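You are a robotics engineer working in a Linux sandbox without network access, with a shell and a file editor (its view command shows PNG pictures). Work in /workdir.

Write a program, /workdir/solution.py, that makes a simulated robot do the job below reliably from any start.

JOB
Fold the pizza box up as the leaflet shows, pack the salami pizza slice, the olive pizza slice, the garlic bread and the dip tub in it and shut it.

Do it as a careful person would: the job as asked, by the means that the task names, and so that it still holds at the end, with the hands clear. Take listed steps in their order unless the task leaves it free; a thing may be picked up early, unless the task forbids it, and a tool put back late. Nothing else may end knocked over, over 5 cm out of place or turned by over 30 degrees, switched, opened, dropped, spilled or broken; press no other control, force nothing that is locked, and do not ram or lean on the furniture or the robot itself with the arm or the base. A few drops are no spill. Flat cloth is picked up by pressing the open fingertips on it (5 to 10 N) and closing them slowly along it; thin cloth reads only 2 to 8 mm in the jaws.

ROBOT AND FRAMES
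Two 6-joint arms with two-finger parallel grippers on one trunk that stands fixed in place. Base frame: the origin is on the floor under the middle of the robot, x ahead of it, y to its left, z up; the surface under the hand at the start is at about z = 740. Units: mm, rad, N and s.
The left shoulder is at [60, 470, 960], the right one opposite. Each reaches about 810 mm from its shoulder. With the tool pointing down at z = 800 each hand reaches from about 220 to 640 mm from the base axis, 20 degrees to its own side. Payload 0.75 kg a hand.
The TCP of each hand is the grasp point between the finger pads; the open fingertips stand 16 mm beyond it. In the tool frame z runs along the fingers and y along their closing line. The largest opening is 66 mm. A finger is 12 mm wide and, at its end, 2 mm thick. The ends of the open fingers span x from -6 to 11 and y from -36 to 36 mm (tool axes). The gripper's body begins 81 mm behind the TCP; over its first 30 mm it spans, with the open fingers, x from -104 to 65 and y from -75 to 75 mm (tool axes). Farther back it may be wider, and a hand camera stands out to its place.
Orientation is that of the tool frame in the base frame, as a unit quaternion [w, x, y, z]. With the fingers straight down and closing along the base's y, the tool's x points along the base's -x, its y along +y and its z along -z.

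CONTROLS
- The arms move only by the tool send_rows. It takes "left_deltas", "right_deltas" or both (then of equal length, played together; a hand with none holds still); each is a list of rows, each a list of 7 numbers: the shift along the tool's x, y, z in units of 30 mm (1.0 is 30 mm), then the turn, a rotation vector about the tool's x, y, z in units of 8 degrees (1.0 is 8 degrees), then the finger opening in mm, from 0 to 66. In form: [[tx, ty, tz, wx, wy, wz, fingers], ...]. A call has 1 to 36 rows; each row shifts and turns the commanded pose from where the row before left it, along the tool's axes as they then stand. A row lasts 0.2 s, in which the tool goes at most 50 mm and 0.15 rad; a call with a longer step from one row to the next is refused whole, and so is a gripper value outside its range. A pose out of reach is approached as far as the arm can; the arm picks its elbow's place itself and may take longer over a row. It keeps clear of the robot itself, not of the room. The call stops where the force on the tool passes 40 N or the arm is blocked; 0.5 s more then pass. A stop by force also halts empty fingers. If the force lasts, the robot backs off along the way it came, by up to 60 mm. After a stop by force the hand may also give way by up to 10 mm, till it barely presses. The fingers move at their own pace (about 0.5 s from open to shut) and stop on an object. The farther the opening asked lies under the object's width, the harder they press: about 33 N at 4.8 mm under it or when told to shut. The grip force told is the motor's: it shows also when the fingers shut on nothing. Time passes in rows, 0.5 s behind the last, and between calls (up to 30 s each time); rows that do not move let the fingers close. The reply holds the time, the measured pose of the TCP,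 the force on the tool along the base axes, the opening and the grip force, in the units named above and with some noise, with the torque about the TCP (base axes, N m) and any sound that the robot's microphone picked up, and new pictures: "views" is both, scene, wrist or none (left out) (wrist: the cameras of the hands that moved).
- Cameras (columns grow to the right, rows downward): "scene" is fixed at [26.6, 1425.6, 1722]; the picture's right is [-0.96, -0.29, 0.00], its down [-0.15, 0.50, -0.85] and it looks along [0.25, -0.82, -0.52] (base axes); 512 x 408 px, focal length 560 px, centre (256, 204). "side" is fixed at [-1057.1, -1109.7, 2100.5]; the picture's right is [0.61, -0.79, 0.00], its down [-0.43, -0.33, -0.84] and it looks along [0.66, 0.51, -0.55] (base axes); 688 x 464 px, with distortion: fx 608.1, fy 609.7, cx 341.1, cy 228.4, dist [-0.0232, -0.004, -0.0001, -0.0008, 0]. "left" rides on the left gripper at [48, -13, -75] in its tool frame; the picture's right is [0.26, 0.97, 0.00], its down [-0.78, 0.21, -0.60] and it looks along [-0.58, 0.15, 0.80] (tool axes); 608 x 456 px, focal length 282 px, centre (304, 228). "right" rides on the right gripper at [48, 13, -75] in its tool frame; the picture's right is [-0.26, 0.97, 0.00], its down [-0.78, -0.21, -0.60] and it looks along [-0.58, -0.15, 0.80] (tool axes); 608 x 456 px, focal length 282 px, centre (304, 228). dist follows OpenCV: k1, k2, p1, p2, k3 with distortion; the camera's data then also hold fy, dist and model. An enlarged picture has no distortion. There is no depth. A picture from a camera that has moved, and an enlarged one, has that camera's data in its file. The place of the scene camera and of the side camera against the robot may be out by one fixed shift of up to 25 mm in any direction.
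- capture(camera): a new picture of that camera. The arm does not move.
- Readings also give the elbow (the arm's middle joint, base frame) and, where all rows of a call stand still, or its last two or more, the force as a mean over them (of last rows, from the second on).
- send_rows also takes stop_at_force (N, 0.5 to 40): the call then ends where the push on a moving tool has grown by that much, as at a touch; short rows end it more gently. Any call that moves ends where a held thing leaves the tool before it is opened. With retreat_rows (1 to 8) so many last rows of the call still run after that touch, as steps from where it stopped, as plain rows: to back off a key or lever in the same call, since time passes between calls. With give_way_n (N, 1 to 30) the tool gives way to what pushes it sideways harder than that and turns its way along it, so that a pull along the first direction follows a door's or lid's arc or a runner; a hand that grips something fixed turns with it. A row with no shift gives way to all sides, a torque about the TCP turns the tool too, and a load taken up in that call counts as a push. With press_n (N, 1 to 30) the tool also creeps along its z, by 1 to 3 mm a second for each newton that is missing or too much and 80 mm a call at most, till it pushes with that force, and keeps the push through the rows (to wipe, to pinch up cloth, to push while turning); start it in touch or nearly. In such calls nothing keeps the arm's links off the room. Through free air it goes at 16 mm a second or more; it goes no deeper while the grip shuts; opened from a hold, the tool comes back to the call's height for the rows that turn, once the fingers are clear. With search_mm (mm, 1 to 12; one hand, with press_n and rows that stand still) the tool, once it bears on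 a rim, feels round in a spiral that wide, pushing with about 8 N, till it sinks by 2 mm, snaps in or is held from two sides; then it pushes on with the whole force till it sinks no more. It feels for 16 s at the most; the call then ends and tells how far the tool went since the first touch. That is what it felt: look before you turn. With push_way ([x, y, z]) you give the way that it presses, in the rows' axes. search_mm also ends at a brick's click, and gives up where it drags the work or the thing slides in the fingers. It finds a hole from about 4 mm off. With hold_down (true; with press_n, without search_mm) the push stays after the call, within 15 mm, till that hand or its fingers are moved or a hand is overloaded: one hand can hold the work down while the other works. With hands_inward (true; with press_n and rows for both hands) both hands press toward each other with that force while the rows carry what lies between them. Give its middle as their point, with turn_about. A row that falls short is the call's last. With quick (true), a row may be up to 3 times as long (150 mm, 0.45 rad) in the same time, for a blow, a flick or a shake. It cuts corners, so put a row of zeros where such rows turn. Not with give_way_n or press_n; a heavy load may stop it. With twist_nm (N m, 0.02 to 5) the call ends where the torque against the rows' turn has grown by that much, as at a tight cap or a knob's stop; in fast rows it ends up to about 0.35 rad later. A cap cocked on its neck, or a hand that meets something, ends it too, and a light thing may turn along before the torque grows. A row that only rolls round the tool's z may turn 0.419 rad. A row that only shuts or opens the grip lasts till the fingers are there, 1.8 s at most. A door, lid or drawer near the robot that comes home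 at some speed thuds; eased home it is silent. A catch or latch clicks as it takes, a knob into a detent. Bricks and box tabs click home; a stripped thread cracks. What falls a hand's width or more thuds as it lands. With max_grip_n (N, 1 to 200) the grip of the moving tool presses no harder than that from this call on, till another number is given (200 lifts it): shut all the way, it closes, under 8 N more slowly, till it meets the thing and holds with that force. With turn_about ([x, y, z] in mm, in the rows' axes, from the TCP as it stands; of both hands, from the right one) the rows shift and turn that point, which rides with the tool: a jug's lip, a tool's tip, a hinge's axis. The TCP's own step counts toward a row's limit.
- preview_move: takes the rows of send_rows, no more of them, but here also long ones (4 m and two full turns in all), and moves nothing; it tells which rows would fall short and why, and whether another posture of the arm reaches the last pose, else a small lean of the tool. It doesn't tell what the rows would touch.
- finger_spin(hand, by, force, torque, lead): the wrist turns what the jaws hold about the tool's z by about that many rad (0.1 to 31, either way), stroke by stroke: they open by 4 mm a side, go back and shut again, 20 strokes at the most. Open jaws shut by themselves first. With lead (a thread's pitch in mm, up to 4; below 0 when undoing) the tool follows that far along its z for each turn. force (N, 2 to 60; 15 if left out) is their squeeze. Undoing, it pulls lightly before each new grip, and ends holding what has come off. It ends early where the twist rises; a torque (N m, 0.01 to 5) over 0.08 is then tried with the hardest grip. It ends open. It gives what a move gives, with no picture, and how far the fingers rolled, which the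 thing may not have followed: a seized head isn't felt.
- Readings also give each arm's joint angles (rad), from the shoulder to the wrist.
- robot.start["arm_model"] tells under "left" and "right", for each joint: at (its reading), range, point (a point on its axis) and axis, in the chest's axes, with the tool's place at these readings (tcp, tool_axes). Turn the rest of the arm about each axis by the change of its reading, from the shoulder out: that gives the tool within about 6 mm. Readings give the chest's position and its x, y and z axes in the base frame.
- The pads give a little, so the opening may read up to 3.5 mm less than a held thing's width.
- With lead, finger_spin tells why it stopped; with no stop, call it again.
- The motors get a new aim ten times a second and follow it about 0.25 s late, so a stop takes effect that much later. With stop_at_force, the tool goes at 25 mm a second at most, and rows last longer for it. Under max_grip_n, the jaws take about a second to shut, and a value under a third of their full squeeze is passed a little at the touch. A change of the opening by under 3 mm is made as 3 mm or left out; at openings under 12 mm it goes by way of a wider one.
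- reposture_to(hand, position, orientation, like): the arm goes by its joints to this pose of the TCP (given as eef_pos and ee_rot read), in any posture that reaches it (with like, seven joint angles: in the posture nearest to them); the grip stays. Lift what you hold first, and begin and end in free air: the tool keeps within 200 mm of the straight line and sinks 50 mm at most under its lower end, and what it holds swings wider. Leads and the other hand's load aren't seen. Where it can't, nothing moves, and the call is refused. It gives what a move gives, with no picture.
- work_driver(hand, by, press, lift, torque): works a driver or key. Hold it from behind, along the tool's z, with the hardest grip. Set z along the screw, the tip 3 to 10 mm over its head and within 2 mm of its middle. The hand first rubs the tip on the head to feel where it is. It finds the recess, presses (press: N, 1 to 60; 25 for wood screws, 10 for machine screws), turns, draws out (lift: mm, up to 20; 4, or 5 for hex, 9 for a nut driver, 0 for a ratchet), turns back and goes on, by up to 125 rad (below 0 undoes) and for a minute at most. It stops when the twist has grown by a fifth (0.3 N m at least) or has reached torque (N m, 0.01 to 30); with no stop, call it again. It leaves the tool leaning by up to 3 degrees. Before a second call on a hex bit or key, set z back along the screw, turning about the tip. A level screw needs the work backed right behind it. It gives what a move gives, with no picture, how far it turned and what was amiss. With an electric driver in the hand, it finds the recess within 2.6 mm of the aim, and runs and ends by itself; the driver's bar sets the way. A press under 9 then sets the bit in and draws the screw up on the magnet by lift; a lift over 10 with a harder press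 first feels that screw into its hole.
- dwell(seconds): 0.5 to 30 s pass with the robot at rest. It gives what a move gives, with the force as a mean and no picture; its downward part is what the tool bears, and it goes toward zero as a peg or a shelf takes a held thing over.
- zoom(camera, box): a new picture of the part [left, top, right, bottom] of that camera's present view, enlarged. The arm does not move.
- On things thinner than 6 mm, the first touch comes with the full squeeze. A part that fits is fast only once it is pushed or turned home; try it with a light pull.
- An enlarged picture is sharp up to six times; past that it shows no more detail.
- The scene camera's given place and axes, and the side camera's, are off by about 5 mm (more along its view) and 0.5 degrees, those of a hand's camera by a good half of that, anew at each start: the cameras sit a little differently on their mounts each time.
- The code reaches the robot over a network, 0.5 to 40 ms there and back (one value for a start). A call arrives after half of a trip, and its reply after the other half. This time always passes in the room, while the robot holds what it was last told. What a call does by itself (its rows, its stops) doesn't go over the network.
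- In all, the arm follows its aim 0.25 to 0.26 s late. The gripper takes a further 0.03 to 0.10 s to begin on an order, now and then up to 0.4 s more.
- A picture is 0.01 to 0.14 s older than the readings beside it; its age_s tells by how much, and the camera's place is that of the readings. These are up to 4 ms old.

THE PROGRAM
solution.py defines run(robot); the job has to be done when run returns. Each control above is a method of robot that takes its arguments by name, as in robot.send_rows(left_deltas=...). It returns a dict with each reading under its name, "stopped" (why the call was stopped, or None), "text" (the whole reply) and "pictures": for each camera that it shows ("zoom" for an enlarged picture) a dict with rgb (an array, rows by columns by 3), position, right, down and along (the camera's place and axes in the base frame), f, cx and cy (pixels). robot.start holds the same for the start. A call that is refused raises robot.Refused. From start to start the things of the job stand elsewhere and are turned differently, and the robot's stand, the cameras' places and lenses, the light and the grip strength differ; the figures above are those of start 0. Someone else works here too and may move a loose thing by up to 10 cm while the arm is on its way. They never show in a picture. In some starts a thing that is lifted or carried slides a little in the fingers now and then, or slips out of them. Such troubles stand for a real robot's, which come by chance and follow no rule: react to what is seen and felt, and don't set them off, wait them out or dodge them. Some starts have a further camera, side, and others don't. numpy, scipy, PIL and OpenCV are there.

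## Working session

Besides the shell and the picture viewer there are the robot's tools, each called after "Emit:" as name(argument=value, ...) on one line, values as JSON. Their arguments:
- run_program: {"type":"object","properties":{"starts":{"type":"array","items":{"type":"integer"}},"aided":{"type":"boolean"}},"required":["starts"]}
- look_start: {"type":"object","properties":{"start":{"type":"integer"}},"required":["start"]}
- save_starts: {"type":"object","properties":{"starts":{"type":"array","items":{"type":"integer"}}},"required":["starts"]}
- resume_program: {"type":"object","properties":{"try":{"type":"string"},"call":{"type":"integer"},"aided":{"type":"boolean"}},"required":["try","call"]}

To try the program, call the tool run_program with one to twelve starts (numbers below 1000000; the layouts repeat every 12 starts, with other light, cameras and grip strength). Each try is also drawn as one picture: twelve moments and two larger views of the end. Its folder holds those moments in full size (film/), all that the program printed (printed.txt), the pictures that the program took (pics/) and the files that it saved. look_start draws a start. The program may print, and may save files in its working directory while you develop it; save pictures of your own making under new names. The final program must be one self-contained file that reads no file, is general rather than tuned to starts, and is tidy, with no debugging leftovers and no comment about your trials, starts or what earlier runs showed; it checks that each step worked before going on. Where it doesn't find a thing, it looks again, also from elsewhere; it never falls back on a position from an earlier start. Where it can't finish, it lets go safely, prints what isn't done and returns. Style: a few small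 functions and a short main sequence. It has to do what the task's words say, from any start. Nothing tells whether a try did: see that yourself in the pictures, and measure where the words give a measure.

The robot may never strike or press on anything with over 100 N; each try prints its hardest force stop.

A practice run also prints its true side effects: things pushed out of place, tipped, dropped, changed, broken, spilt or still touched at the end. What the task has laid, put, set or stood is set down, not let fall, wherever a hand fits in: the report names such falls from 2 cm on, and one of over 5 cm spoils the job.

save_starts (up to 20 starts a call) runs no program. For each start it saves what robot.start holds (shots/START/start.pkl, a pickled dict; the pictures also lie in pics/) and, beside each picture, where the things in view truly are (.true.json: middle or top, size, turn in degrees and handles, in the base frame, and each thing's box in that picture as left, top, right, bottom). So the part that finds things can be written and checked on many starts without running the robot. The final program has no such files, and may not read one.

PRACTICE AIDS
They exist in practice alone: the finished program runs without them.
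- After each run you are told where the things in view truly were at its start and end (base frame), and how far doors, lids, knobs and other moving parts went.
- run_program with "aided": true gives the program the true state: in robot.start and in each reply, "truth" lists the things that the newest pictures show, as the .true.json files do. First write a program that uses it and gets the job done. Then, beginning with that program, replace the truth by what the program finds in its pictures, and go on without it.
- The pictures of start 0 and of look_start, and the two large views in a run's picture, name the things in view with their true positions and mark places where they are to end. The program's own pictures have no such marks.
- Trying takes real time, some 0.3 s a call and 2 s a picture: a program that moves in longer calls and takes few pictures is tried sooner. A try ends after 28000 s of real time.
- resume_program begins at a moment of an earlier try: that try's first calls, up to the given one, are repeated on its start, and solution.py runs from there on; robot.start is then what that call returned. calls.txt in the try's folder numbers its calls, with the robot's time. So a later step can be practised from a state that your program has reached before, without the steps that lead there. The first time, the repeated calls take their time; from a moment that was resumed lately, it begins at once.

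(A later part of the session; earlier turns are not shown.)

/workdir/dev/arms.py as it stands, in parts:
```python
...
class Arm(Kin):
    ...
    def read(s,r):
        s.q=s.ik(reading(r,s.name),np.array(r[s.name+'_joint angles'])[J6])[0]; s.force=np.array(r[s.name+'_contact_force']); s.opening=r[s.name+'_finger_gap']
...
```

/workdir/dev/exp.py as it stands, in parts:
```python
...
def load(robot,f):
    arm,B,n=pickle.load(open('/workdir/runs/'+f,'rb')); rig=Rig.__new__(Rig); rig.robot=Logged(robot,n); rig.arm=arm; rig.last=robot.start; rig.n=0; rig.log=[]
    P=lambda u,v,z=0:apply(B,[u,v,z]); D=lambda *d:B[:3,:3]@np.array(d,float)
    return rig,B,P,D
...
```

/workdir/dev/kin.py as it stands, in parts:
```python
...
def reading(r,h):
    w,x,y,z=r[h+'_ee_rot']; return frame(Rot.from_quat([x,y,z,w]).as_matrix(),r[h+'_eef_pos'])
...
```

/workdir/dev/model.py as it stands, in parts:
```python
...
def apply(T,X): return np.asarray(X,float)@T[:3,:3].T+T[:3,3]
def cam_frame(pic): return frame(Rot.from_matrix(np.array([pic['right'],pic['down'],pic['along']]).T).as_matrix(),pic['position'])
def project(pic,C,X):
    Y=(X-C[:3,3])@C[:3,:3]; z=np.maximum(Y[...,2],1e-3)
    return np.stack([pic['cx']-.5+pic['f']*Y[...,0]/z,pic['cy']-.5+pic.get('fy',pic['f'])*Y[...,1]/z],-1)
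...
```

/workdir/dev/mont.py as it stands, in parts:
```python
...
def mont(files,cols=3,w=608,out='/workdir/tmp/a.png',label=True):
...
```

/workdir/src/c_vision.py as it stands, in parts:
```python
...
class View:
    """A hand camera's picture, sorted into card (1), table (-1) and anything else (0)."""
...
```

```bash
cd /workdir; cat dev/kin.py dev/arms.py
```

```text
import numpy as np
from scipy.spatial.transform import Rotation as Rot
def rotvec(v): return Rot.from_rotvec(v).as_matrix()
def logrot(R): return Rot.from_matrix(R).as_rotvec()
def frame(R=np.eye(3),p=(0,0,0)):
    T=np.eye(4); T[:3,:3]=R; T[:3,3]=p; return T
def turn(axis,deg,point=(0,0,0)):
    R=rotvec(np.radians(deg)*np.array(axis,float)/np.linalg.norm(axis)); return frame(R,np.array(point)-R@np.array(point,float))
def reading(r,h):
    w,x,y,z=r[h+'_ee_rot']; return frame(Rot.from_quat([x,y,z,w]).as_matrix(),r[h+'_eef_pos'])
J6=[0,1,3,4,5,6]
class Kin:
    def __init__(s,start,h):
        m=start['arm_model'][h]; c=np.array([0,0,960.])
        s.at=np.array(m['at'])[J6]; s.range=np.array(m['range'])[J6]
        s.point=np.array(m['point'])[J6]+c; ax=np.array(m['axis'])[J6]; s.axis=ax/np.linalg.norm(ax,axis=1)[:,None]
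        s.home=frame(Rot.from_matrix(np.array(m['tool_axes']).T).as_matrix(),np.array(m['tcp'])+c)
    def fk(s,q,jac=False):
        T=np.eye(4); P=[];A=[]
        Rs=rotvec(s.axis*(q-s.at)[:,None])
        for R,p,a in zip(Rs,s.point,s.axis):
            P.append(T[:3,:3]@p+T[:3,3]); A.append(T[:3,:3]@a)
            T=T@frame(R,p-R@p)
        T=T@s.home
        if not jac: return T
        A=np.array(A); return T,np.vstack([np.cross(A,T[:3,3]-np.array(P)).T,A.T])
    def ik(s,T,q):
        q=np.array(q,float)
        for _ in range(40):
            F,J=s.fk(q,True); J=J.copy(); J[3:]*=200
            e=np.r_[T[:3,3]-F[:3,3],200*logrot(T[:3,:3]@F[:3,:3].T)]
            if np.linalg.norm(e)<.02: break
            d=np.linalg.solve(J.T@J+4*np.eye(6),J.T@e)
            q=np.clip(q+d*min(1,.4/np.abs(d).max()),s.range[:,0],s.range[:,1])
        return q,np.linalg.norm(e)
import numpy as np, cv2, pickle
from model import *
np.set_printoptions(precision=1,suppress=True,linewidth=170)
SLACK=np.radians([.17,.95,.48,.14,.3,.23])
TIP=np.array([2.,0,16])
def unit(v): v=np.array(v,float); return v/np.linalg.norm(v)
def inv(T): return np.linalg.inv(T)
def small(d): return frame(rotvec(np.radians(d[3:6])),d[:3])
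def tool(tip,z,y,at=TIP):
    """Tool pose that puts its point `at` on tip, fingers along z, closing along y."""
    z=unit(z); y=unit(y-z*(z@y)); R=np.c_[np.cross(y,z),y,z]
    return frame(R,np.array(tip,float)-R@np.array(at,float))
def between(A,B,step=20,deg=5,at=TIP):
    a,b=apply(A,at),apply(B,at); w=logrot(A[:3,:3].T@B[:3,:3])
    n=max(1,int(np.ceil(max(np.linalg.norm(b-a)/step,np.degrees(np.linalg.norm(w))/deg)-1e-6)))
    out=[]
    for t in np.arange(1,n+1)/n:
        R=A[:3,:3]@rotvec(w*t); out.append(frame(R,a+t*(b-a)-R@at))
    return out
class Arm(Kin):
    def __init__(s,start,h):
        super().__init__(start,h); s.name=h
        s.cal=np.zeros(18)   # joint offsets, base shift/tilt, camera mount
        s.read(start); s.qc=s.q.copy(); s.side=np.zeros(6); s.gap=66.; s.aim=s.pose(); s.qa=s.q.copy()
    def read(s,r):
        s.q=s.ik(reading(r,s.name),np.array(r[s.name+'_joint angles'])[J6])[0]; s.force=np.array(r[s.name+'_contact_force']); s.opening=r[s.name+'_finger_gap']
    def base(s):
        p=frame(p=s.point[1]); return p@small(s.cal[6:12])@inv(p)
    def pose(s,q=None): return s.base()@s.fk((s.q if q is None else q)+np.radians(s.cal[:6]))
    def joints(s,T,q):
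        o=np.radians(s.cal[:6]); q,e=s.ik(inv(s.base())@T,q+o); return q-o,e
    def rows(s,path):
        out=[]; C=s.fk(s.qc)
        for T,gap in path:
            q,e=s.joints(T,s.qa)
            if e>1 and not getattr(s,'warned',0): s.warned=1; print('   !! out of reach',s.name,round(e,1),apply(T,TIP))
            s.side=np.clip(s.side+(q-s.qa)/np.radians(getattr(s,'ramp',.12)),-1,1)
            s.qa=q; s.qc=q+SLACK*s.side; N=s.fk(s.qc); D=inv(C)@N
            n=int(max(np.linalg.norm(D[:3,3])/48,np.linalg.norm(logrot(D[:3,:3]))/.145))+1
            for M in ([N] if n==1 else [frame(C[:3,:3]@rotvec(logrot(D[:3,:3])*t),C[:3,3]+t*(N[:3,3]-C[:3,3])) for t in np.arange(1,n+1)/n]):
                D=inv(C)@M; C=M
                out.append([*map(float,D[:3,3]/30),*map(float,np.degrees(logrot(D[:3,:3]))/8),float(gap)])
            s.aim=T; s.gap=gap
        return out
class Rig:
    def __init__(s,robot):
        s.robot=robot; s.last=robot.start; s.arm={h:Arm(robot.start,h) for h in ('left','right')}; s.n=0; s.log=[]
    def play(s,paths,free=False,**k):
        q0={h:s.arm[h].q for h in paths}; ramp=k.pop('ramp',.12)
        for h in paths: s.arm[h].ramp=ramp
        rows={h:s.arm[h].rows(p) for h,p in paths.items()}; n=max(map(len,rows.values()))
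        for h in rows: rows[h]+=[[0.]*6+[float(s.arm[h].gap)]]*(n-len(rows[h]))
        for i in range(0,n,36):
            kk={a:b for a,b in k.items() if a!='views' or i+36>=n}
            r=s.last=s.robot.send_rows(**{h+'_deltas':v[i:i+36] for h,v in rows.items()},**kk); s.n+=1
            for a in s.arm.values(): a.read(r)
            s.log.append({h:(a.qc.copy(),a.q.copy(),np.r_[r[h+'_contact_force'],r[h+'_torque']],a.fk(a.q,True)[1],bool(r['stopped']) or i+36<n) for h,a in s.arm.items()})
            odd=[l for l in r['text'].split('\n') if not l.startswith(('t:','left_','right_','chest','left joints','right joints','stops so far'))]
            if odd: print('   >>',[o[:110] for o in odd])
            if 'out of reach' in r['text']:
                s.miss=getattr(s,'miss',0)+1
                if s.miss>2: raise SystemExit('out of reach')
            if r['stopped'] or 'out of reach' in r['text']:
                for h in paths:
                    a=s.arm[h]; a.qc=a.q.copy(); a.qa=a.q.copy(); a.side*=0; a.aim=a.pose()
                return r
        if free:
            for h in paths:
                a=s.arm[h]; moved=(abs(a.side)>.99)&(abs(a.q-q0[h])>np.radians(.3))
                a.qc=np.where(moved,a.q+SLACK*a.side,a.qc); a.qa=a.q.copy()
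                a.side=np.clip((a.qc-a.q)/SLACK,-1,1)
        return r
    def go(s,h,T,gap=None,step=22,deg=6,tol=None,**k):
        a=s.arm[h]; gap=a.gap if gap is None else gap
        for i in range(3):
            r=s.play({h:[(M,gap) for M in between(a.aim,T,step,deg)]},free=True,**k)
            if not r['stopped'] and (tol is None or np.linalg.norm(s.err(h,T))<tol): break
        return r
    def err(s,h,T=None):
        a=s.arm[h]; return apply(a.pose(),TIP)-apply(a.aim if T is None else T,TIP)
def calibrate(rig,B,obs):
    """dev: batch calibration against a known blank pose"""
    from scipy.optimize import least_squares
    from an2 import fit
    for h,a in rig.arm.items():
        D=[]
        for r in obs:
            if h in r['pictures'] and r.get('hand',h)==h:
                pic=r['pictures'][h]; C0=cam_frame(pic); C,n,med,cov=fit(pic,C0,B)
                if n>70: D.append((a.ik(reading(r,h),np.array(r[h+'_joint angles'])[J6])[0],inv(reading(r,h))@C0,C,np.linalg.cholesky(inv(cov*.1+np.diag([.4,.4,.4,.1,.1,.1])**2)).T))
        sd=np.array([1,.4,.4,2,2,3, 4,4,2,.2,.2,.2, 2,2,3,.3,.3,.3])
        def res(y):
            a.cal=y*sd; out=[y]
            for q,M,C,W in D:
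                P=a.pose(q)@small(a.cal[12:])@M; out.append(W@np.r_[C[:3,3]-P[:3,3],np.degrees(logrot(C[:3,:3]@P[:3,:3].T))])
            return np.concatenate(out)
        x=least_squares(res,np.zeros(18),loss='soft_l1',f_scale=3); a.cal=x.x*sd; a.aim=a.pose(a.qa)
        print(h,len(D),'cal',a.cal,'cost',round(x.cost))
def hinges(r): return {t['name'][10:]:round(t['now']) for t in r['truth'] if 'now' in t and abs(t['now'])>.6}
def boxpos(r):
    t=[t for t in r['truth'] if t['name']=='pizza box']
    return (t[0]['centre'],t[0]['yaw'],t[0]['tilt']) if t else None
def zoom_at(robot,P,half,cam='scene'):
    pic=robot.start['pictures'][cam] if cam in robot.start['pictures'] else robot.capture(camera=cam)['pictures'][cam]
    d=np.array(P)-pic['position']; z=d@pic['along']
    u=pic['cx']+pic['f']*(d@pic['right'])/z; v=pic['cy']+pic['f']*(d@pic['down'])/z; h=half*pic['f']/z; H,W=pic['rgb'].shape[:2]
    return robot.zoom(camera=cam,box=[int(max(0,u-h)),int(max(0,v-h*.8)),int(min(W,u+h)),int(min(H,v+h*.8))])
```

```bash
cd /workdir; cat dev/steps.py dev/exp.py dev/coll.py; cat tmp/push.py tmp/close.py tmp/t1.py
```

```text
from exp import *
from coll import clearance,hands_gap
NAMES={'right side':'near side','left side':'far side','front wall':'front','wall top':'top','inner wall':'inner','back wall':'back','lid':'lid','lid flap':'flap','right lid wing':'near wing','left lid wing':'far wing'}
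for a,b in (('right','near'),('left','far')):
    for e in ('front','back'): NAMES[f'{a} {e} ear']=f'{b} {e} ear'
def short(n): return ''.join(w[0] for w in n.split()) if ' ' in n else n
class Job:
    def __init__(s,robot,f):
        s.rig,s.B,_,_=load(robot,f); s.robot=s.rig.robot; s.arm=s.rig.arm; s.ang=getattr(s.arm['left'],'ang',{}); s.see(robot.start)
    def save(s,tag): s.arm['left'].ang=s.ang; save(s.rig,s.B,tag)
    def see(s,r):
        if r.get('truth'):
            s.now=boxframe(r,s.B)
            for t in r['truth']:
                if 'now' in t: s.ang[NAMES[t['name'][10:]]]=t['now']
        return r
    def look(s): s.B=s.now
    def check(s,h,path):
        T,g=path[-1]; c=clearance(h,T,s.arm[h].opening,s.now,s.ang)[0]
        if c[0]<6: print('   !! close',h,round(c[0]),c[1:])
        d=hands_gap(s.arm['left'].aim,s.arm['left'].opening,s.arm['right'].aim,s.arm['right'].opening)
        if d<20: print('   !! hands',round(d))
    def play(s,h,path,**k):
        path=[(s.B@T,g) for T,g in path]; r=s.see(s.rig.play({h:path},**k)); s.check(h,path); return r
    def go(s,h,T,gap=None,**k):
        r=s.see(s.rig.go(h,s.B@T,gap,**k)); s.check(h,[(s.B@T,gap)]); return r
    def aim(s,h): return inv(s.B)@s.arm[h].aim
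    def at(s,h): return inv(s.B)@s.arm[h].pose()
    def line(s,h,T,gap=None,step=8,deg=4,**k):
        return s.play(h,[(M,s.arm[h].gap if gap is None else gap) for M in between(s.aim(h),T,step,deg)],**k)
    def rise(s,h,dz=60,gap=None): return s.go(h,frame(p=(0,0,dz))@s.aim(h),gap)
    def wait(s,t): return s.see(s.robot.dwell(seconds=t))
    def rep(s,txt,h='right',names=None):
        a=s.arm[h]; T=inv(s.now)@a.pose(); b=boxpos(s.rig.last)
        print(txt,apply(T,TIP).round().astype(int),'g',round(a.opening),'F',round(np.linalg.norm(a.force)),' '.join(f'{short(n)}={v:.0f}' for n,v in s.ang.items() if (abs(v)>2 if names is None else n in names)),s.now[:2,3].round().astype(int),round(np.degrees(np.arctan2(s.now[1,0],s.now[0,0]))%360),f'TILT{b[2]}' if b and b[2] else '')
    def pic(s,p,half=150): zoom_at(s.robot,apply(s.now,p),half)
    def stroke(s,h,name,F,sg,r,th,tilt,hold=3,P=12,S=10,keep=6,clear=5):
        flat=th<5; d=min(25,66-clear-r*np.cos(np.radians(th))); t0=-3 if flat else 0; A=s.arm[h]
        def pose(z,t,g,d=d):
            a=np.radians(t); return F@tool((-d,0,z),(np.sin(a),0,-np.cos(a)),(sg,0,0),at=[2,-sg*g/2,18])
        def G(t):
            a=np.radians(max(t,0)); return r*np.sqrt(1-min(.9,np.sin(np.radians(th))+keep*np.sin(a)/r)**2)+keep*np.cos(a)
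        down=lambda k:list(map(float,s.aim(h)[:3,:3].T@F[:3,:3]@unit([-k,0,-1])))
        s.go(h,pose(62,t0,66),66); s.look(); s.go(h,pose(7,t0,66),tol=1.5,step=12)
        s.play(h,[(pose(z,t0,66),66) for z in (5,3,1,0,-1)])
        s.play(h,[(pose(-1,t0,66),66)]*3,press_n=P-2)
        s.play(h,[(s.aim(h),G(0))]*3,max_grip_n=S); g=A.opening; dd=d-(66-g)/2; log=[f'g{g:.0f}/{G(0):.0f}']; t=t0
        for a in (8,20,34,tilt):
            path=[(pose(-1,t0,g,dd+4),G(a))]*2 if a==8 else []
            path+=[(pose(-1,u,g,dd+min(12,4+u-t0)),G(a)) for u in np.linspace(t,a,9)[1:]]; t=a
            r_=s.play(h,path,press_n=P,ramp=1e9,push_way=down(.2)); log.append(f"{s.ang[name]:.0f}/{A.opening:.0f}/{r_[h+'_grip_force']:.0f}")
            if r_['stopped'] or r_[h+'_grip_force']<2: break
        else: s.wait(hold)
        print('  ',*log)
        s.play(h,[(pose(12,t,66,dd+6),66)]*2); s.go(h,pose(75,t/2,66)); s.flat()
    def flat(s):
        b=boxpos(s.rig.last)
        if b and b[2]>3: raise RuntimeError('box lifted')
    def carry(s,x,y,yaw=180,v=20):
        h='right'; G=frame(p=(x,y,740))@turn((0,0,1),yaw); T=tool((99,v,28),(0,0,-1),(1,0,0))
        s.go(h,frame(p=(0,0,55))@T,40); s.look(); s.go(h,T,40,tol=1.5); s.play(h,[(T,0)]*2,max_grip_n=20)
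        s.line(h,inv(s.B)@G@T,step=12,deg=3); s.play(h,[(s.aim(h),40)]*2); s.rise(h); s.look(); s.rep('carried',names=[])
    def bend(s,h,name,F,sg,th,top=139):
        def pose(t,up=0):
            return F@frame(p=(0,0,up-1.5))@turn((0,1,0),90-t)@tool((0,0,8),(0,0,-1),(sg,0,0))
        x=frame(p=F[:3,0]*20*np.cos(np.radians(th)))
        s.go(h,x@pose(90,55),50); s.look(); s.go(h,x@pose(90),tol=2)
        s.play(h,[(M,0) for M in between(s.aim(h),pose(90),4)]+[(pose(90),0)]*2,max_grip_n=200); s.rep('  pinch',h)
        s.play(h,[(pose(t),0) for t in np.linspace(90,top,13)[1:]]); s.wait(4); s.rep('  top',h)
        s.play(h,[(pose(t),0) for t in np.linspace(top,85,11)[1:]]+[(pose(85),36)]*2); s.rise(h)
    def crease(s,h,name,F,sg,r,th,top=156,hold=4):
        a=np.radians(th); z=max(7,r*np.sin(a)-15); x=(r*np.cos(a)+z/np.tan(a))/2; R=r-(r*np.sin(a)-z); tilt=np.degrees(np.arctan((99+R)/75))-4
        F=F@frame(p=(x,0,-1.5))
        def pose(th,t,R=R):
            a,t=np.radians(th),np.radians(t)
            return F@tool((R*np.cos(a),0,R*np.sin(a)),(np.sin(t),0,-np.cos(t)),(sg,0,0),at=[2,0,18])
        s.go(h,pose(90,0,70),56); s.look(); s.go(h,pose(90,0,z),tol=2)
        s.play(h,[(pose(90,0,z),0)]*2+[(pose(90,0,u),0) for u in np.linspace(z,R,6)[1:]],max_grip_n=15); s.rep('  pinch',h,[name])
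        s.play(h,[(pose(90,0),0)]+[(pose(a,a-90),0) for a in np.linspace(90,90+tilt,15)[1:]],max_grip_n=200)
        s.play(h,[(pose(a,tilt),0) for a in np.linspace(90+tilt,top,4)[1:]]); s.wait(hold); s.rep('  top',h,[name])
        s.play(h,[(pose(a,min(tilt,a-90)),0) for a in np.linspace(top,90,13)[1:]]+[(pose(90,0),36)]*2); s.rise(h); s.rep('crease',h,[name]); s.flat()
    def drag(s,x,y):
        h='right'; T=tool((0,0,3),(0,0,-1),(1,0,0)); d=s.B[:3,:3].T@(np.array([x,y,740])-s.B[:3,3])
        s.go(h,frame(p=(0,0,12))@T,40); s.play(h,[(T,40)]*4,press_n=5)
        s.line(h,frame(p=d)@T,press_n=5); s.rise(h); s.look(); s.rep('dragged')
    def ear(s,h,su,sv,sy,top=152):
        def grip(a,z=24):
            a=np.radians(a); e=np.array([-su*np.sin(a),sv*np.cos(a),0]); n=np.array([su*np.cos(a),sv*np.sin(a),0])
            return tool(np.array([su*96.5,sv*98.2,z])+38*e,(0,0,-1),sy*n)
        o=frame(p=(3*su,0,0))
        s.go(h,o@grip(0,80),30,deg=8); s.look(); s.go(h,o@grip(0),30,tol=1.5); s.play(h,[(grip(0),0)]*3,max_grip_n=200)
        for a,b in ((0,90),(90,top)):
            s.play(h,[(grip(t),0) for t in np.linspace(a,b,int((b-a)/7)+2)[1:]])
        s.wait(4); s.play(h,[(grip(t),0) for t in np.linspace(top,90,10)[1:]]+[(grip(90),24)]*2); s.rise(h); s.rep('ear',h)
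    def fold(s,h,name,F,sg,r,place,goal=84,top=156):
        for i in range(8):
            th=s.ang.get(name,0)
            if th>=goal: break
            G=frame(p=(*place,740))@turn((0,0,1),180)
            if np.linalg.norm((G@F-s.now@F)[:3,3])>30: s.carry(*place)
            if th<50: s.stroke2(h,name,F,sg,r,th)
            else: s.crease(h,name,F,sg,r,th,top); break
            if i==2 and s.ang[name]<8: break
    def hold(s,h,p,z,y,force=10):
        s.go(h,tool((*p,70),z,y),0); s.look(); s.go(h,tool((*p,12),z,y))
        s.play(h,[(tool((*p,4),z,y),0)]*5,press_n=force,hold_down=True,push_way=list(map(float,tool((0,0,0),z,y)[:3,:3].T@[0,0,-1.])))
def edge(p,deg): return frame(p=(*p,3))@turn((0,0,1),deg)
def stroke2(s,h,name,F,sg,r,th,hold=3,P=15,keep=6,clear=5,push=10):
    A=s.arm[h]; flat=th<8; g=66; d=g-r*np.cos(np.radians(th)); tilt=22 if flat else 30
    def pose(x,z,t,g=g):
        a=np.radians(t); low=max(0,-g*np.sin(a)-3)
        return F@tool((x,0,z+low),(np.sin(a),0,-np.cos(a)),(sg,0,0),at=[2,-sg*g/2,18])
    def G(t):
        a=np.radians(max(t,0)); return np.sqrt(r*r-(max(0,r*np.sin(np.radians(th))-6)+keep*np.sin(a))**2)+keep*np.cos(a)
    down=lambda k:list(map(float,s.aim(h)[:3,:3].T@F[:3,:3]@unit([-k,0,-1])))
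    x=clear-d; t=-6 if flat else 0; x1=-d-2 if flat else -d+2
    s.go(h,pose(x,62,t),g); s.look(); s.go(h,pose(x,7,t),tol=1.5,step=12)
    s.play(h,[(pose(x,z,t),g) for z in (5,3,1.5)]+[(pose(u,1,t),g) for u in np.linspace(x,x1,4)[1:]])
    log=[]; low=[]
    def note(r_):
        T=inv(F)@inv(s.now)@A.pose(); p=apply(T,[2,-sg*A.opening/2,18])
        log.append(f"[{s.ang.get(name,0):.0f} g{A.opening:.0f}/{r_[h+'_grip_force']:.0f} t{np.degrees(np.arcsin(T[0,2])):.1f} {p[0]:.0f} F{np.linalg.norm(A.force):.0f}]")
    def press(t,P):
        s.play(h,[(pose(x1,1,t),g)]*2,press_n=P,ramp=1e9,push_way=down(0)); return apply(inv(s.B)@A.pose(),[2,sg*g/2,18])[2]
    for p in (4,8,12,P): low.append(press(t,p))
    if flat:
        while t<3 and low[-1]<min(low)+.4: t+=.7; low.append(press(t,P))
        log.append(f'up{t:.1f}')
        while t>-8 and low[-1]>min(low)+.25: t-=.6; low.append(press(t,P))
        log.append(f'dn{t:.1f}')
    r_=s.play(h,[(pose(x1,1,t),G(0))]*3,press_n=P,max_grip_n=9,ramp=1e9,push_way=down(0)); note(r_); g1=A.opening; k=0
    for a in (10,tilt):
        path=[]
        for u in np.linspace(t,a,9)[1:]:
            k+=1; path.append((pose(x1-min(push,2*k),1,u),max(G(u),g1-3-3*(k//3)) if flat else G(u))); t=u
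        r_=s.play(h,path,press_n=P,max_grip_n=14 if flat else 9,ramp=1e9,push_way=down(.2)); note(r_)
        if r_['stopped']: break
    else: s.wait(hold)
    print('  ',*log)
    s.play(h,[(pose(-d-12,12,t),66)]*2,max_grip_n=200); s.go(h,pose(-d,75,t/2,66)); s.rep(name,h,[name]); s.flat()
Job.stroke2=stroke2
from arms import *
from an2 import truth_frame
import os
class Logged:
    """dev: counts calls, logs replies"""
    def __init__(s,robot,n=0): s._r=robot; s.n=n; s.start=robot.start; s.Refused=robot.Refused; s.log=[]
    def __getattr__(s,k):
        f=getattr(s._r,k)
        def g(**kw):
            r=f(**kw); s.n+=1; return r
        return g
def setup(robot):
    rig=Rig(robot); B=truth_frame(robot.start['truth']); obs=[]
    P=lambda u,v,z=0:apply(B,[u,v,z]); D=lambda *d:B[:3,:3]@np.array(d,float)
    for h,views in (('right',[(P(-60,40,150),D(0,-.2,-1),D(0,-1,0)),(P(0,-20,130),D(0,-.4,-1),D(1,-.3,0)*-1),(P(0,150,110),D(0,0,-1),D(-1,-1,0))]),('left',[(P(-60,-120,150),D(0,.6,-1),D(0,-1,0)),(P(0,-60,120),D(0,.8,-1),D(1,-.3,0)),(P(-40,-150,100),D(0,.3,-1),D(.5,-1,0))])):
        for p,z,y in views:
            r=rig.go(h,tool(p,z,y),gap=66,views='wrist'); r['hand']=h; obs.append(r)
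        if h=='right': rig.go(h,tool(P(40,200,150),D(0,0,-1),D(0,-1,0)),gap=0)
    calibrate(rig,B,obs)
    return rig,B,P,D
def save(rig,B,tag):
    print('== saved',tag,'at call',rig.robot.n)
    pickle.dump((rig.arm,B,rig.robot.n),open(f'{tag}.pkl','wb'))
def load(robot,f):
    arm,B,n=pickle.load(open('/workdir/runs/'+f,'rb')); rig=Rig.__new__(Rig); rig.robot=Logged(robot,n); rig.arm=arm; rig.last=robot.start; rig.n=0; rig.log=[]
    P=lambda u,v,z=0:apply(B,[u,v,z]); D=lambda *d:B[:3,:3]@np.array(d,float)
    return rig,B,P,D
def boxframe(r,B0):
    T={t['name']:t for t in r['truth']}
    loc={'right side':(96.5,0),'left side':(-96.5,0),'front wall':(0,-101.7),'back wall':(0,101.7)}
    a=[];w=[];ya=[]
    if 'pizza box' in T: a.append((0,0)); w.append(T['pizza box']['centre'][:2]); ya.append(T['pizza box']['yaw'])
    for n,p in loc.items():
        if 'pizza box '+n in T: a.append(p); w.append(T['pizza box '+n]['pivot'][:2])
    if len(a)<2: return B0
    a=np.array(a,float);w=np.array(w,float); za=(a-a.mean(0))@[1,1j]; zw=(w-w.mean(0))@[1,1j]
    th=np.angle((zw*za.conj()).sum()+sum(15000*np.exp(1j*np.radians(y)) for y in ya)); B=turn((0,0,1),np.degrees(th)); B[:2,3]=w.mean(0)-B[:2,:2]@a.mean(0); B[2,3]=TABLE
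    return B
from model import *
def grid(x,y,z,n=9):
    g=np.stack(np.meshgrid(*[np.linspace(a,b,max(2,int(abs(b-a)/n)+2)) for a,b in (x,y,z)],indexing='ij'),-1)
    m=np.ones(g.shape[:3],bool); m[1:-1,1:-1,1:-1]=False; return g[m]
def parts(hand,gap):
    s=1 if hand=='right' else -1
    P={'rail':grid((-28,28),(-75,75),(-112,-81)),'d405':grid((-110,-25),(-22,22),(-150,-92)),'cam':grid((40,65),(s*1,s*25),(-95,-68)),'wrist':grid((-30,30),(-35,35),(-240,-112),14)}
    F=[]
    for z in np.arange(16,-82,-6.):
        t=min(1,(16-z)/71); x0,x1,y1=-3-27*t,7+23*t,2+24*t
        for sg in (1,-1): F+= [(x,sg*(gap/2+y),z) for x in np.linspace(x0,x1,4) for y in (0,y1)]
    P['finger']=np.array(F); return P
def panel_dist(X,F,poly):
    Y=apply(np.linalg.inv(F),X); poly=np.array(poly,float); a=poly; b=np.roll(poly,-1,0); d=b-a
    t=np.clip(((Y[:,None,:2]-a)*d).sum(-1)/(d*d).sum(-1),0,1); e=np.linalg.norm(Y[:,None,:2]-a-t[...,None]*d,axis=-1).min(1)
    c=((a[:,1]>Y[:,None,1])!=(b[:,1]>Y[:,None,1]))&(Y[:,None,0]<a[:,0]+(Y[:,None,1]-a[:,1])*d[:,0]/np.where(d[:,1]==0,1e-9,d[:,1]))
    e[c.sum(1)%2==1]=0
    return np.hypot(e,np.maximum(abs(Y[:,2])-HALF,0))
def clearance(hand,T,gap,B,ang,fingers=False):
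    out=[]; Fs=panel_frames(ang)
    for k,X in parts(hand,gap).items():
        if k=='finger' and not fingers: continue
        X=apply(np.linalg.inv(B)@T,X); out.append((X[:,2].min(),k,'table'))
        for n,F in Fs.items(): out.append((panel_dist(X,F,PANELS[n][3]).min(),k,n))
    return sorted(out)
def hands_gap(Tl,gl,Tr,gr):
    from scipy.spatial import cKDTree
    L=apply(Tl,np.vstack(list(parts('left',gl).values()))); R=apply(Tr,np.vstack(list(parts('right',gr).values())))
    return cKDTree(L).query(R)[0].min()
import sys,time; sys.path.insert(0,'/workdir/dev')
from steps import *
FR=['front','top','inner','near side','far side','near front ear','far front ear']
def run(robot):
    s=J=Job(robot,'048_start11/a.pkl'); J.look(); h='left'; F=edge((0,-101.7),-90)@frame(p=(0,0,-1.5)); sg=1
    def pose(x,z,t,g):
        a=np.radians(t); return F@tool((x,0,z),(-np.sin(a),0,-np.cos(a)),(sg,0,0),at=[2,-sg*g/2,18])
    W=np.array([(112,60,35,0),(112,12,35,0),(93,13,35,0),(84,22,35,0),(72,34,35,0),(59,46,35,0),(45,58,30,25),(31,66,25,50),(5,72,20,50),(-12,71,18,50),(-24,67,15,50),(-31,58,12,50),(-33,48,10,50),(-32,40,7,42),(-29,33,5,36),(-20,23,0,24),(-9,18,0,12)],float); W[:,1]-=5
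    s.go(h,pose(*W[0]),0); s.go(h,pose(*W[1]),0,tol=2)
    for a,b in zip(W[1:],W[2:]):
        n=int(np.linalg.norm((b-a)[:2])/7)+2
        r=s.play(h,[(pose(*w),w[3]) for w in np.linspace(a,b,n+1)[1:]])
        tip=apply(inv(s.now@F)@s.arm[h].pose(),[2,-s.arm[h].opening/2,18]); A=s.ang; p=np.radians(A['front']); d=np.radians(A['front']+A['top']); e=d+np.radians(A['inner'])
        o=tip[[0,2]]-47.9*np.array([np.cos(p),np.sin(p)])-6.8*np.array([np.cos(d),np.sin(d)])
        print(b[:2],tip[[0,2]].round(),'rho',round(o@[np.cos(e),np.sin(e)]),round(o@[np.sin(e),-np.cos(e)]),'F',round(np.linalg.norm(s.arm[h].force)),[round(A[n]) for n in FR],s.now[:2,3].round())
        if r['stopped'] or o@[np.cos(e),np.sin(e)]>52: return
        if b[0] in (-29,): s.pic((0,-100,30),130)
    s.play(h,[(s.aim(h),0)]*3,max_grip_n=200); s.rep('shut',h,FR); s.save('a'); s.wait(3)
    s.play(h,[(s.aim(h),30)]*3); s.rise(h); s.rep('free',h,FR); s.pic((0,-100,30),130)
import sys,time; sys.path.insert(0,'/workdir/dev')
from steps import *
def run(robot):
    s=J=Job(robot,'063_start11/b.pkl'); J.look(); h='right'; N=['back','lid','near wing','far wing','flap']
    T=tool((20,-98,32),(0,0,-1),(0,-1,0))
    s.go('left',frame(p=(0,0,55))@T,40); s.go('left',T,tol=2); s.play('left',[(T,0)]*2,max_grip_n=200); s.look(); s.rep('held','left',[])
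    def P(b,l,off=0):
        L=panel_frames({'back':b,'lid':l})['lid']; t=np.radians(np.interp(b+l,(90,180),(15,40)))
        p=apply(L,(0,344.5,-1.5))+(0,2+off,-18) if b+l<90 else apply(L,(0,326.5,-3.5))
        return tool(p,(0,-np.sin(t),-np.cos(t)),(0,-1,0),at=[2,0,18])
    s.go(h,frame(p=(0,0,90))@P(35,6,25),0); s.go(h,P(35,6,25),tol=3)
    def seg(a,b,n=8):
        s.play(h,[(P(*x),0) for x in np.linspace(a,b,n+1)[1:]]); s.rep('push',h,N)
    seg((35,6,25),(35,6,0),2); seg((35,6),(65,10)); seg((65,10),(91,12)); seg((91,12),(91,32))
    s.play('left',[(T,40)]*2); s.go('left',frame(p=(0,-10,40))@T); s.go('left',frame(p=(0,-130,110))@T); s.rep('let go',h,N)
    seg((91,32),(91,55)); seg((91,55),(91,72)); s.pic((0,0,50),160); s.save('a'); seg((91,72),(91,82),4); seg((91,82),(91,91),4)
    s.play(h,[(P(91,91),0)]*5,press_n=8); s.rep('pressed',h,N); s.wait(3)
    s.rise(h,80); s.wait(5); s.rep('free',h,N); s.pic((0,0,50),160); s.save('b')
import sys,pickle,time; sys.path.insert(0,'dev')
exec(''.join(open(f'src/{n}.py').read() for n in ('a_core','b_model','c_vision')))
from an2 import truth_frame
from model import cam_frame
FLAT={n:0. for n in PANELS}
for i in range(12):
    r=pickle.load(open(f'shots/{i}/start.pkl','rb')); pic=r['pictures']['right']; t=time.time()
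    v=View(pic,cam_frame(pic)); f=locate(v,on_table(400,-130),[FLAT],260,60,False)
    print(i,None if f is None else (f.box[:3,3].round(),round(np.degrees(np.arctan2(f.box[1,0],f.box[0,0]))%360),f.hits,f.misses),round(time.time()-t,2),np.round(pic['position']))
```

```bash
cd /workdir; ls runs | tr '\n' ' '; for r in 047 048 053 054 062 063; do echo "=== $r"; cat runs/${r}_start11/solution.py; done
```

```text
002_start0 003_start1 004_start1 005_start1 006_start1 006_start2 006_start7 007_start11 008_start11 009_start11 010_start11 011_start11 012_start11 013_start11 014_start11 015_start11 016_start11 017_start11 018_start11 019_start11 020_start11 021_start11 022_start11 023_start11 024_start11 025_start11 026_start11 027_start11 028_start11 029_start11 030_start11 031_start11 032_start11 033_start11 034_start11 035_start11 036_start11 037_start11 038_start11 039_start11 040_start11 041_start11 042_start11 043_start11 044_start11 045_start11 046_start11 047_start11 048_start11 049_start11 050_start11 051_start11 052_start11 053_start11 054_start11 055_start11 056_start11 057_start11 058_start11 059_start11 060_start11 061_start11 062_start11 063_start11 064_start11 065_start11 === 047
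import sys,time; sys.path.insert(0,'/workdir/dev')
from steps import *
def run(robot):
    s=J=Job(robot,'035_start11/a.pkl'); J.look()
    s.carry(370,-180)
    for n,F,sg in (('far side',edge((-96.5,0),180),-1),('near side',edge((96.5,0),0),1)):
        for top in (150,156):
            s.crease('right',n,F,sg,48.3,s.ang[n],top)
            if s.ang[n]>88: break
    s.save('a')
=== 048
import sys,time; sys.path.insert(0,'/workdir/dev')
from steps import *
FR=['front','top','inner']
def run(robot):
    s=J=Job(robot,'047_start11/a.pkl'); J.look()
    s.carry(356,-178)
    s.hold('left',(-65,-190),(0,.9,-1),(1,0,0),12)
    for sv in (1,-1): s.ear('right',1,sv,-sv,150)
    s.rise('left'); s.hold('left',(30,-190),(0,.9,-1),(1,0,0),12)
    for sv in (1,-1): s.ear('right',-1,sv,-sv,150)
    s.rise('left'); s.save('e')
    s.go('left',tool((0,-330,160),(0,.3,-1),(0,-1,0)))
    s.go('right',tool((0,-150,100),(0,0,-1),(0,-1,0)),66)
    for i in range(4):
        th=s.ang['top']+s.ang['inner']
        if th>24: break
        s.stroke('right','top',edge((0,-149.6),-90),1,54.4,th,40,G0=52 if th<10 else 50); s.rep('flick',names=FR)
    s.carry(385,-75)
    s.hold('right',(0,0),(0,-.8,-1),(0,-1,0),14); s.rep('hold'); s.save('a')
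=== 053
import sys,time; sys.path.insert(0,'/workdir/dev')
from steps import *
FR=['front','top','inner']
def run(robot):
    s=J=Job(robot,'051_start11/a.pkl'); J.look(); h='left'; F=edge((0,-101.7),-90)@frame(p=(0,0,-1.5)); sg=1
    def pose(x,z,t=0): 
        a=np.radians(t); return F@tool((x,0,z),(-np.sin(a),0,-np.cos(a)),(sg,0,0),at=[2,0,18])
    s.rise('right')
    s.play(h,[(pose(-8,13),26)]*2); s.rep('open',h,FR)
    s.line(h,pose(-8,2),step=3); s.rep('down',h,FR)
    s.play(h,[(pose(-6,7),0)]*3); s.rep('shut',h,FR)
    for t in (8,-4,8,-4,8,-4,0):
        s.line(h,pose(-4,7,t),deg=2.5); s.rep(f'{t}',h,FR)
    s.play(h,[(s.aim(h),30)]*3); s.rise(h); s.rep('free',h,FR); s.save('a'); s.pic((0,-100,30),130)
=== 054
import sys,time; sys.path.insert(0,'/workdir/dev')
from steps import *
FR=['front','top','inner']
def run(robot):
    s=J=Job(robot,'053_start11/a.pkl'); J.look()
    T=lambda z:tool((0,-99,z),(0,.2,-1),(-1,0,0))
    s.go('left',T(75),66); s.look(); s.go('left',T(56),tol=2); s.play('left',[(T(50),66)]*5,press_n=12); s.rep('press','left',FR); s.rise('left'); s.rep('free','left',FR)
    s.go('left',tool((0,-380,220),(0,0,-1),(0,-1,0)))
    s.carry(385,20); s.save('a')
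    s.fold('right','near wing',edge((91.7,260),0),1,40.7); s.save('b')
    s.carry(385,20)
    s.fold('right','far wing',edge((-91.7,250),180),-1,40.7); s.save('c')
    s.carry(385,20)
    s.fold('right','flap',edge((0,343),90),-1,40.5,top=162); s.save('d')
=== 062
import sys,time; sys.path.insert(0,'/workdir/dev')
from steps import *
def run(robot):
    s=J=Job(robot,'054_start11/a.pkl'); J.look()
    s.fold('right','near wing',edge((91.7,225),0),1,40.7,(390,10)); s.save('b')
    s.fold('right','far wing',edge((-91.7,250),180),-1,40.7,(395,10)); s.save('c')
    s.fold('right','flap',edge((0,343),90),-1,40.5,(395,0),top=162); s.save('d')
=== 063
import sys,time; sys.path.insert(0,'/workdir/dev')
from steps import *
def about(deg,v=101.7,z=1.5): return turn((1,0,0),deg,(0,v,z))
def run(robot):
    s=J=Job(robot,'062_start11/d.pkl'); J.look(); h='right'
    s.carry(385,25); s.rise(h,60); s.go(h,tool((0,300,150),(0,0,-1),(0,-1,0)),0)
    s.hold('left',(-20,10),(0,.8,-1),(1,0,0),14); s.look(); s.rep('held','left',[])
    F=edge((0,343),90)@frame(p=(0,0,-1.5))
    def P(a,R=30,n=3.5):
        a=np.radians(a); return F@tool((R*np.cos(a)+n*np.sin(a),0,R*np.sin(a)-n*np.cos(a)),(0,0,-1),(-1,0,0),at=[2,0,18])
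    s.go(h,frame(p=(0,0,40))@P(70),0); s.go(h,P(70),tol=2)
    for a,b in ((70,120),(120,150),(150,176)):
        s.play(h,[(P(t),0) for t in np.linspace(a,b,7)[1:]]); s.rep('sweep',h,['flap'])
    s.wait(4); s.play(h,[(P(t),0) for t in np.linspace(176,80,9)[1:]]); s.rise(h); s.rep('swept',h,['flap']); s.look(); s.save('a')
    def W(phi,up=0): 
        t=np.radians(phi*.55); return tool(apply(about(phi),(93.5,250,20+up)),(0,np.sin(t),-np.cos(t)),(1,0,0))
    s.go(h,W(0,60),30); s.go(h,W(0),tol=2); s.play(h,[(W(0),0)]*2,max_grip_n=15)
    N=['back','lid','near wing','flap']
    for a,b in ((0,30),(30,60),(60,92)):
        s.play(h,[(W(t),0) for t in np.linspace(a,b,9)[1:]]); s.rep('lift',h,N)
    s.wait(4); s.pic((0,100,100),220)
    s.play(h,[(W(t),0) for t in np.linspace(92,55,9)[1:]]+[(W(55),30)]*2); s.go(h,W(55,50)); s.rep('free',h,N)
    s.rise('left',80); s.rise(h,80); s.look(); s.rep('done',h); s.save('b')
```

View /workdir/start0/pics/000_scene.png

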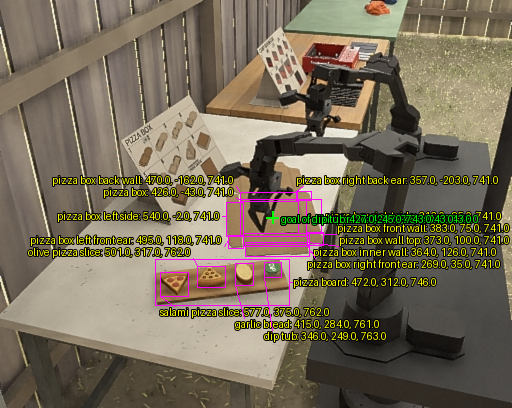

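```bash
cd /workdir; cat dev/mont.py; python3 dev/mont.py 4 400 $(for i in 0 1 2 3 4 5 6 7 8 9 10 11; do ls shots/$i/pics/*right.png; done); python3 - <<E
import pickle,numpy as np
for i in range(12):
    r=pickle.load(open(f'shots/{i}/start.pkl','rb'))
    print(i,r['left_eef_pos'],r['right_eef_pos'],list(r['pictures']))
print(r.keys()); print({k:(v if k!='rgb' else v.shape) for k,v in r['pictures']['right'].items()})
E
```

```text
import cv2,numpy as np,sys,glob,os
def mont(files,cols=3,w=608,out='/workdir/tmp/a.png',label=True):
    ims=[]
    for f in files:
        im=cv2.imread(f) if isinstance(f,str) else f
        h=int(w*0.78)
        s=min(w/im.shape[1],h/im.shape[0])
        im=cv2.resize(im,None,fx=s,fy=s,interpolation=cv2.INTER_AREA if s<1 else cv2.INTER_CUBIC)
        c=np.zeros((h,w,3),np.uint8); c[:im.shape[0],:im.shape[1]]=im[:h,:w]
        if label and isinstance(f,str): cv2.putText(c,os.path.basename(f)[:-4],(3,14),0,0.5,(0,255,255),1)
        ims.append(c)
    while len(ims)%cols: ims.append(ims[0]*0)
    cv2.imwrite(out,np.vstack([np.hstack(ims[i:i+cols]) for i in range(0,len(ims),cols)]))
if __name__=='__main__':
    mont(sys.argv[3:],int(sys.argv[1]),int(sys.argv[2]))
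0 [347.3, 318.7, 970.3] [289.6, -10.5, 1043.5] ['scene', 'right', 'left', 'side']
1 [427.6, 300.8, 1001.2] [289.6, -10.4, 980.9] ['scene', 'right', 'left', 'side']
2 [335.9, 363.6, 1076.1] [288.8, 11.7, 944.3] ['scene', 'right', 'left', 'side']
3 [416.3, 431.7, 1034.7] [350.5, -45.3, 973.5] ['scene', 'right', 'left', 'side']
4 [397.4, 315.6, 1027.1] [287.0, -43.3, 1074.4] ['scene', 'right', 'left', 'side']
5 [370.3, 277.8, 1069.0] [288.6, -29.1, 1036.6] ['scene', 'right', 'left', 'side']
6 [336.6, 248.5, 1066.9] [344.8, -79.0, 975.8] ['scene', 'right', 'left', 'side']
7 [362.8, 342.2, 972.1] [345.8, -76.1, 1015.7] ['scene', 'right', 'left', 'side']
8 [404.4, 381.7, 1052.0] [289.0, 2.1, 944.4] ['scene', 'right', 'left', 'side']
9 [450.8, 393.5, 1054.4] [289.5, -18.5, 1044.2] ['scene', 'right', 'left', 'side']
10 [351.8, 405.1, 1034.2] [351.0, -45.9, 997.3] ['scene', 'right', 'left', 'side']
11 [425.0, 338.5, 989.1] [285.8, -49.3, 1041.3] ['scene', 'right', 'left', 'side']
dict_keys(['stopped', 'text', 't', 'left_eef_pos', 'left_ee_rot', 'left_contact_force', 'left_torque', 'left_finger_gap', 'left_grip_force', 'left_joint angles', 'left_elbow', 'right_eef_pos', 'right_ee_rot', 'right_contact_force', 'right_torque', 'right_finger_gap', 'right_grip_force', 'right_joint angles', 'right_elbow', 'chest position', 'chest axes', 'pictures', 'arm_model'])
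{'position': array([ 239.1,  -36.1, 1115.4]), 'right': array([ 0.255 ,  0.9669, -0.0134]), 'down': array([ 0.7786, -0.1971,  0.5958]), 'along': array([ 0.5734, -0.1624, -0.803 ]), 'f': 282.2, 'cx': 304.0, 'cy': 228.0, 'age_s': 0.031, 'rgb': (456, 608, 3)}
```

View /workdir/tmp/a.png

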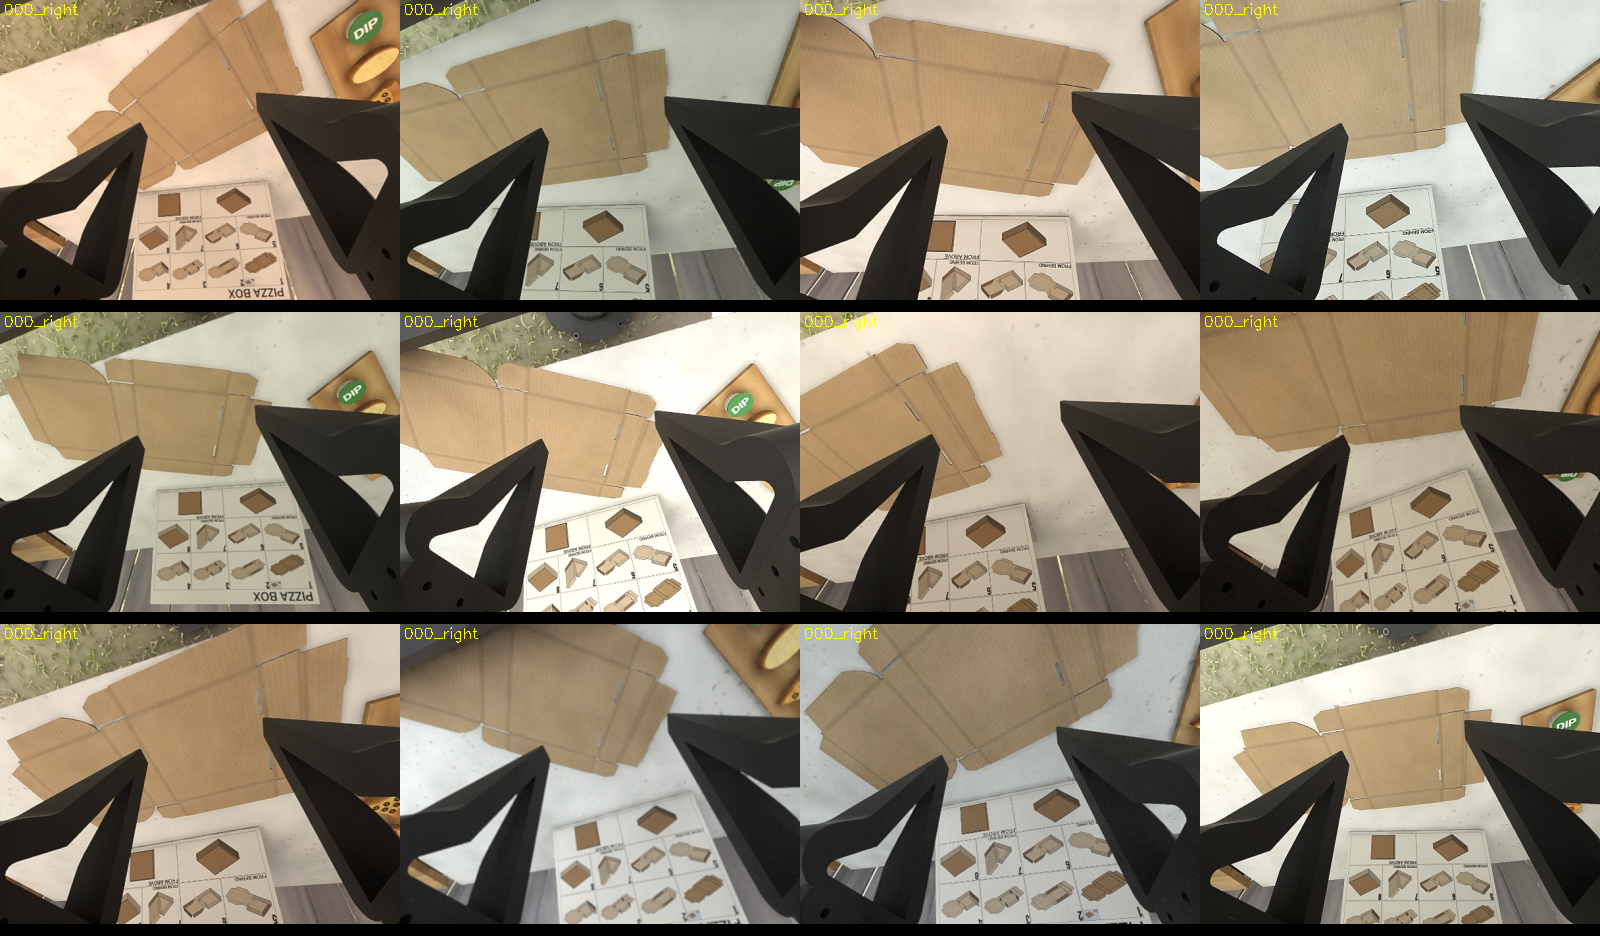

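```bash
cd /workdir; cat > tmp/t2.py <<'E'
import sys,pickle,time; sys.path.insert(0,'dev')
exec(''.join(open(f'src/{n}.py').read() for n in ('a_core','b_model','c_vision')))
from model import cam_frame
from kin import reading
from mont import mont
np.set_printoptions(precision=3,suppress=True,linewidth=170)
ims=[]
for i in range(12):
    r=pickle.load(open(f'shots/{i}/start.pkl','rb'))
    if i==0:
        for h in ('left','right'): print(h,np.array(r['arm_model'][h]['range']).T, r['arm_model'][h]['at'])
    print(i,r['chest position'],[ (round(r['pictures'][h]['f'],1),r[h+'_finger_gap']) for h in ('left','right')], (inv(reading(r,'right'))@cam_frame(r['pictures']['right']))[:3,3])
    if i in (0,5,9):
      for h in ('right','left'):
        pic=r['pictures'][h]; M=inv(reading(r,h))@cam_frame(pic); v=View(pic,M)
        for sg in (1,-1):
            P=np.array([(x,sg*y,16) for x in (-3,7) for y in (33,35)]); px=v.project(apply(inv(M),P)); c=px.mean(0).round().astype(int)
            im=cv2.resize(pic['rgb'][c[1]-25:c[1]+25,c[0]-32:c[0]+32,::-1],None,fx=6,fy=6,interpolation=cv2.INTER_NEAREST)
            for p in px: cv2.circle(im,tuple(((p-c+[32,25]+.5)*6).astype(int).tolist()),3,(0,0,255),-1)
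            ims.append(im)
mont(ims,4,384)
E
python3 tmp/t2.py
```

```text
left [[-3.054 -1.815  0.     0.035 -3.054 -1.833 -3.054]
 [ 3.054  1.222  0.     3.107  3.054  2.199  3.054]] [0.48573, -0.06039, 0.0, 1.94657, -0.00105, 1.26449, 0.48346]
right [[-3.054 -1.815  0.     0.035 -3.054 -1.833 -3.054]
 [ 3.054  1.222  0.     3.107  3.054  2.199  3.054]] [1.10724, 0.64019, 0.0, 0.66741, 0.00087, 1.84953, 1.10479]
0 [0.0, -0.0, 959.9] [(282.2, 66.1), (282.2, 66.1)] [ 48.265  13.558 -74.013]
1 [0.1, -0.1, 960.0] [(282.2, 65.9), (282.2, 65.9)] [ 47.717  13.305 -74.079]
2 [0.1, 0.1, 959.9] [(282.2, 65.9), (282.2, 65.9)] [ 47.367  12.058 -73.899]
3 [0.1, -0.0, 960.1] [(282.2, 65.9), (282.2, 65.9)] [ 49.014  13.606 -74.081]
4 [0.1, -0.0, 960.0] [(282.2, 65.9), (282.2, 65.9)] [ 49.043  14.162 -73.752]
5 [0.0, -0.0, 959.8] [(282.2, 65.9), (282.2, 65.9)] [ 47.117  12.855 -73.85 ]
6 [-0.1, 0.1, 959.9] [(282.2, 66.1), (282.2, 66.1)] [ 49.445  12.359 -74.032]
7 [0.0, 0.1, 960.0] [(282.2, 65.9), (282.2, 65.9)] [ 49.266  12.658 -73.838]
8 [0.2, 0.1, 959.9] [(282.2, 66.0), (282.2, 66.0)] [ 47.387  13.852 -74.017]
9 [0.0, -0.1, 959.9] [(282.2, 66.1), (282.2, 66.1)] [ 46.917  12.11  -73.57 ]
10 [-0.1, -0.0, 959.9] [(282.2, 66.0), (282.2, 66.0)] [ 48.565  13.755 -74.055]
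11 [0.1, 0.0, 960.0] [(282.2, 66.1), (282.2, 66.1)] [ 47.144  12.312 -73.972]
```

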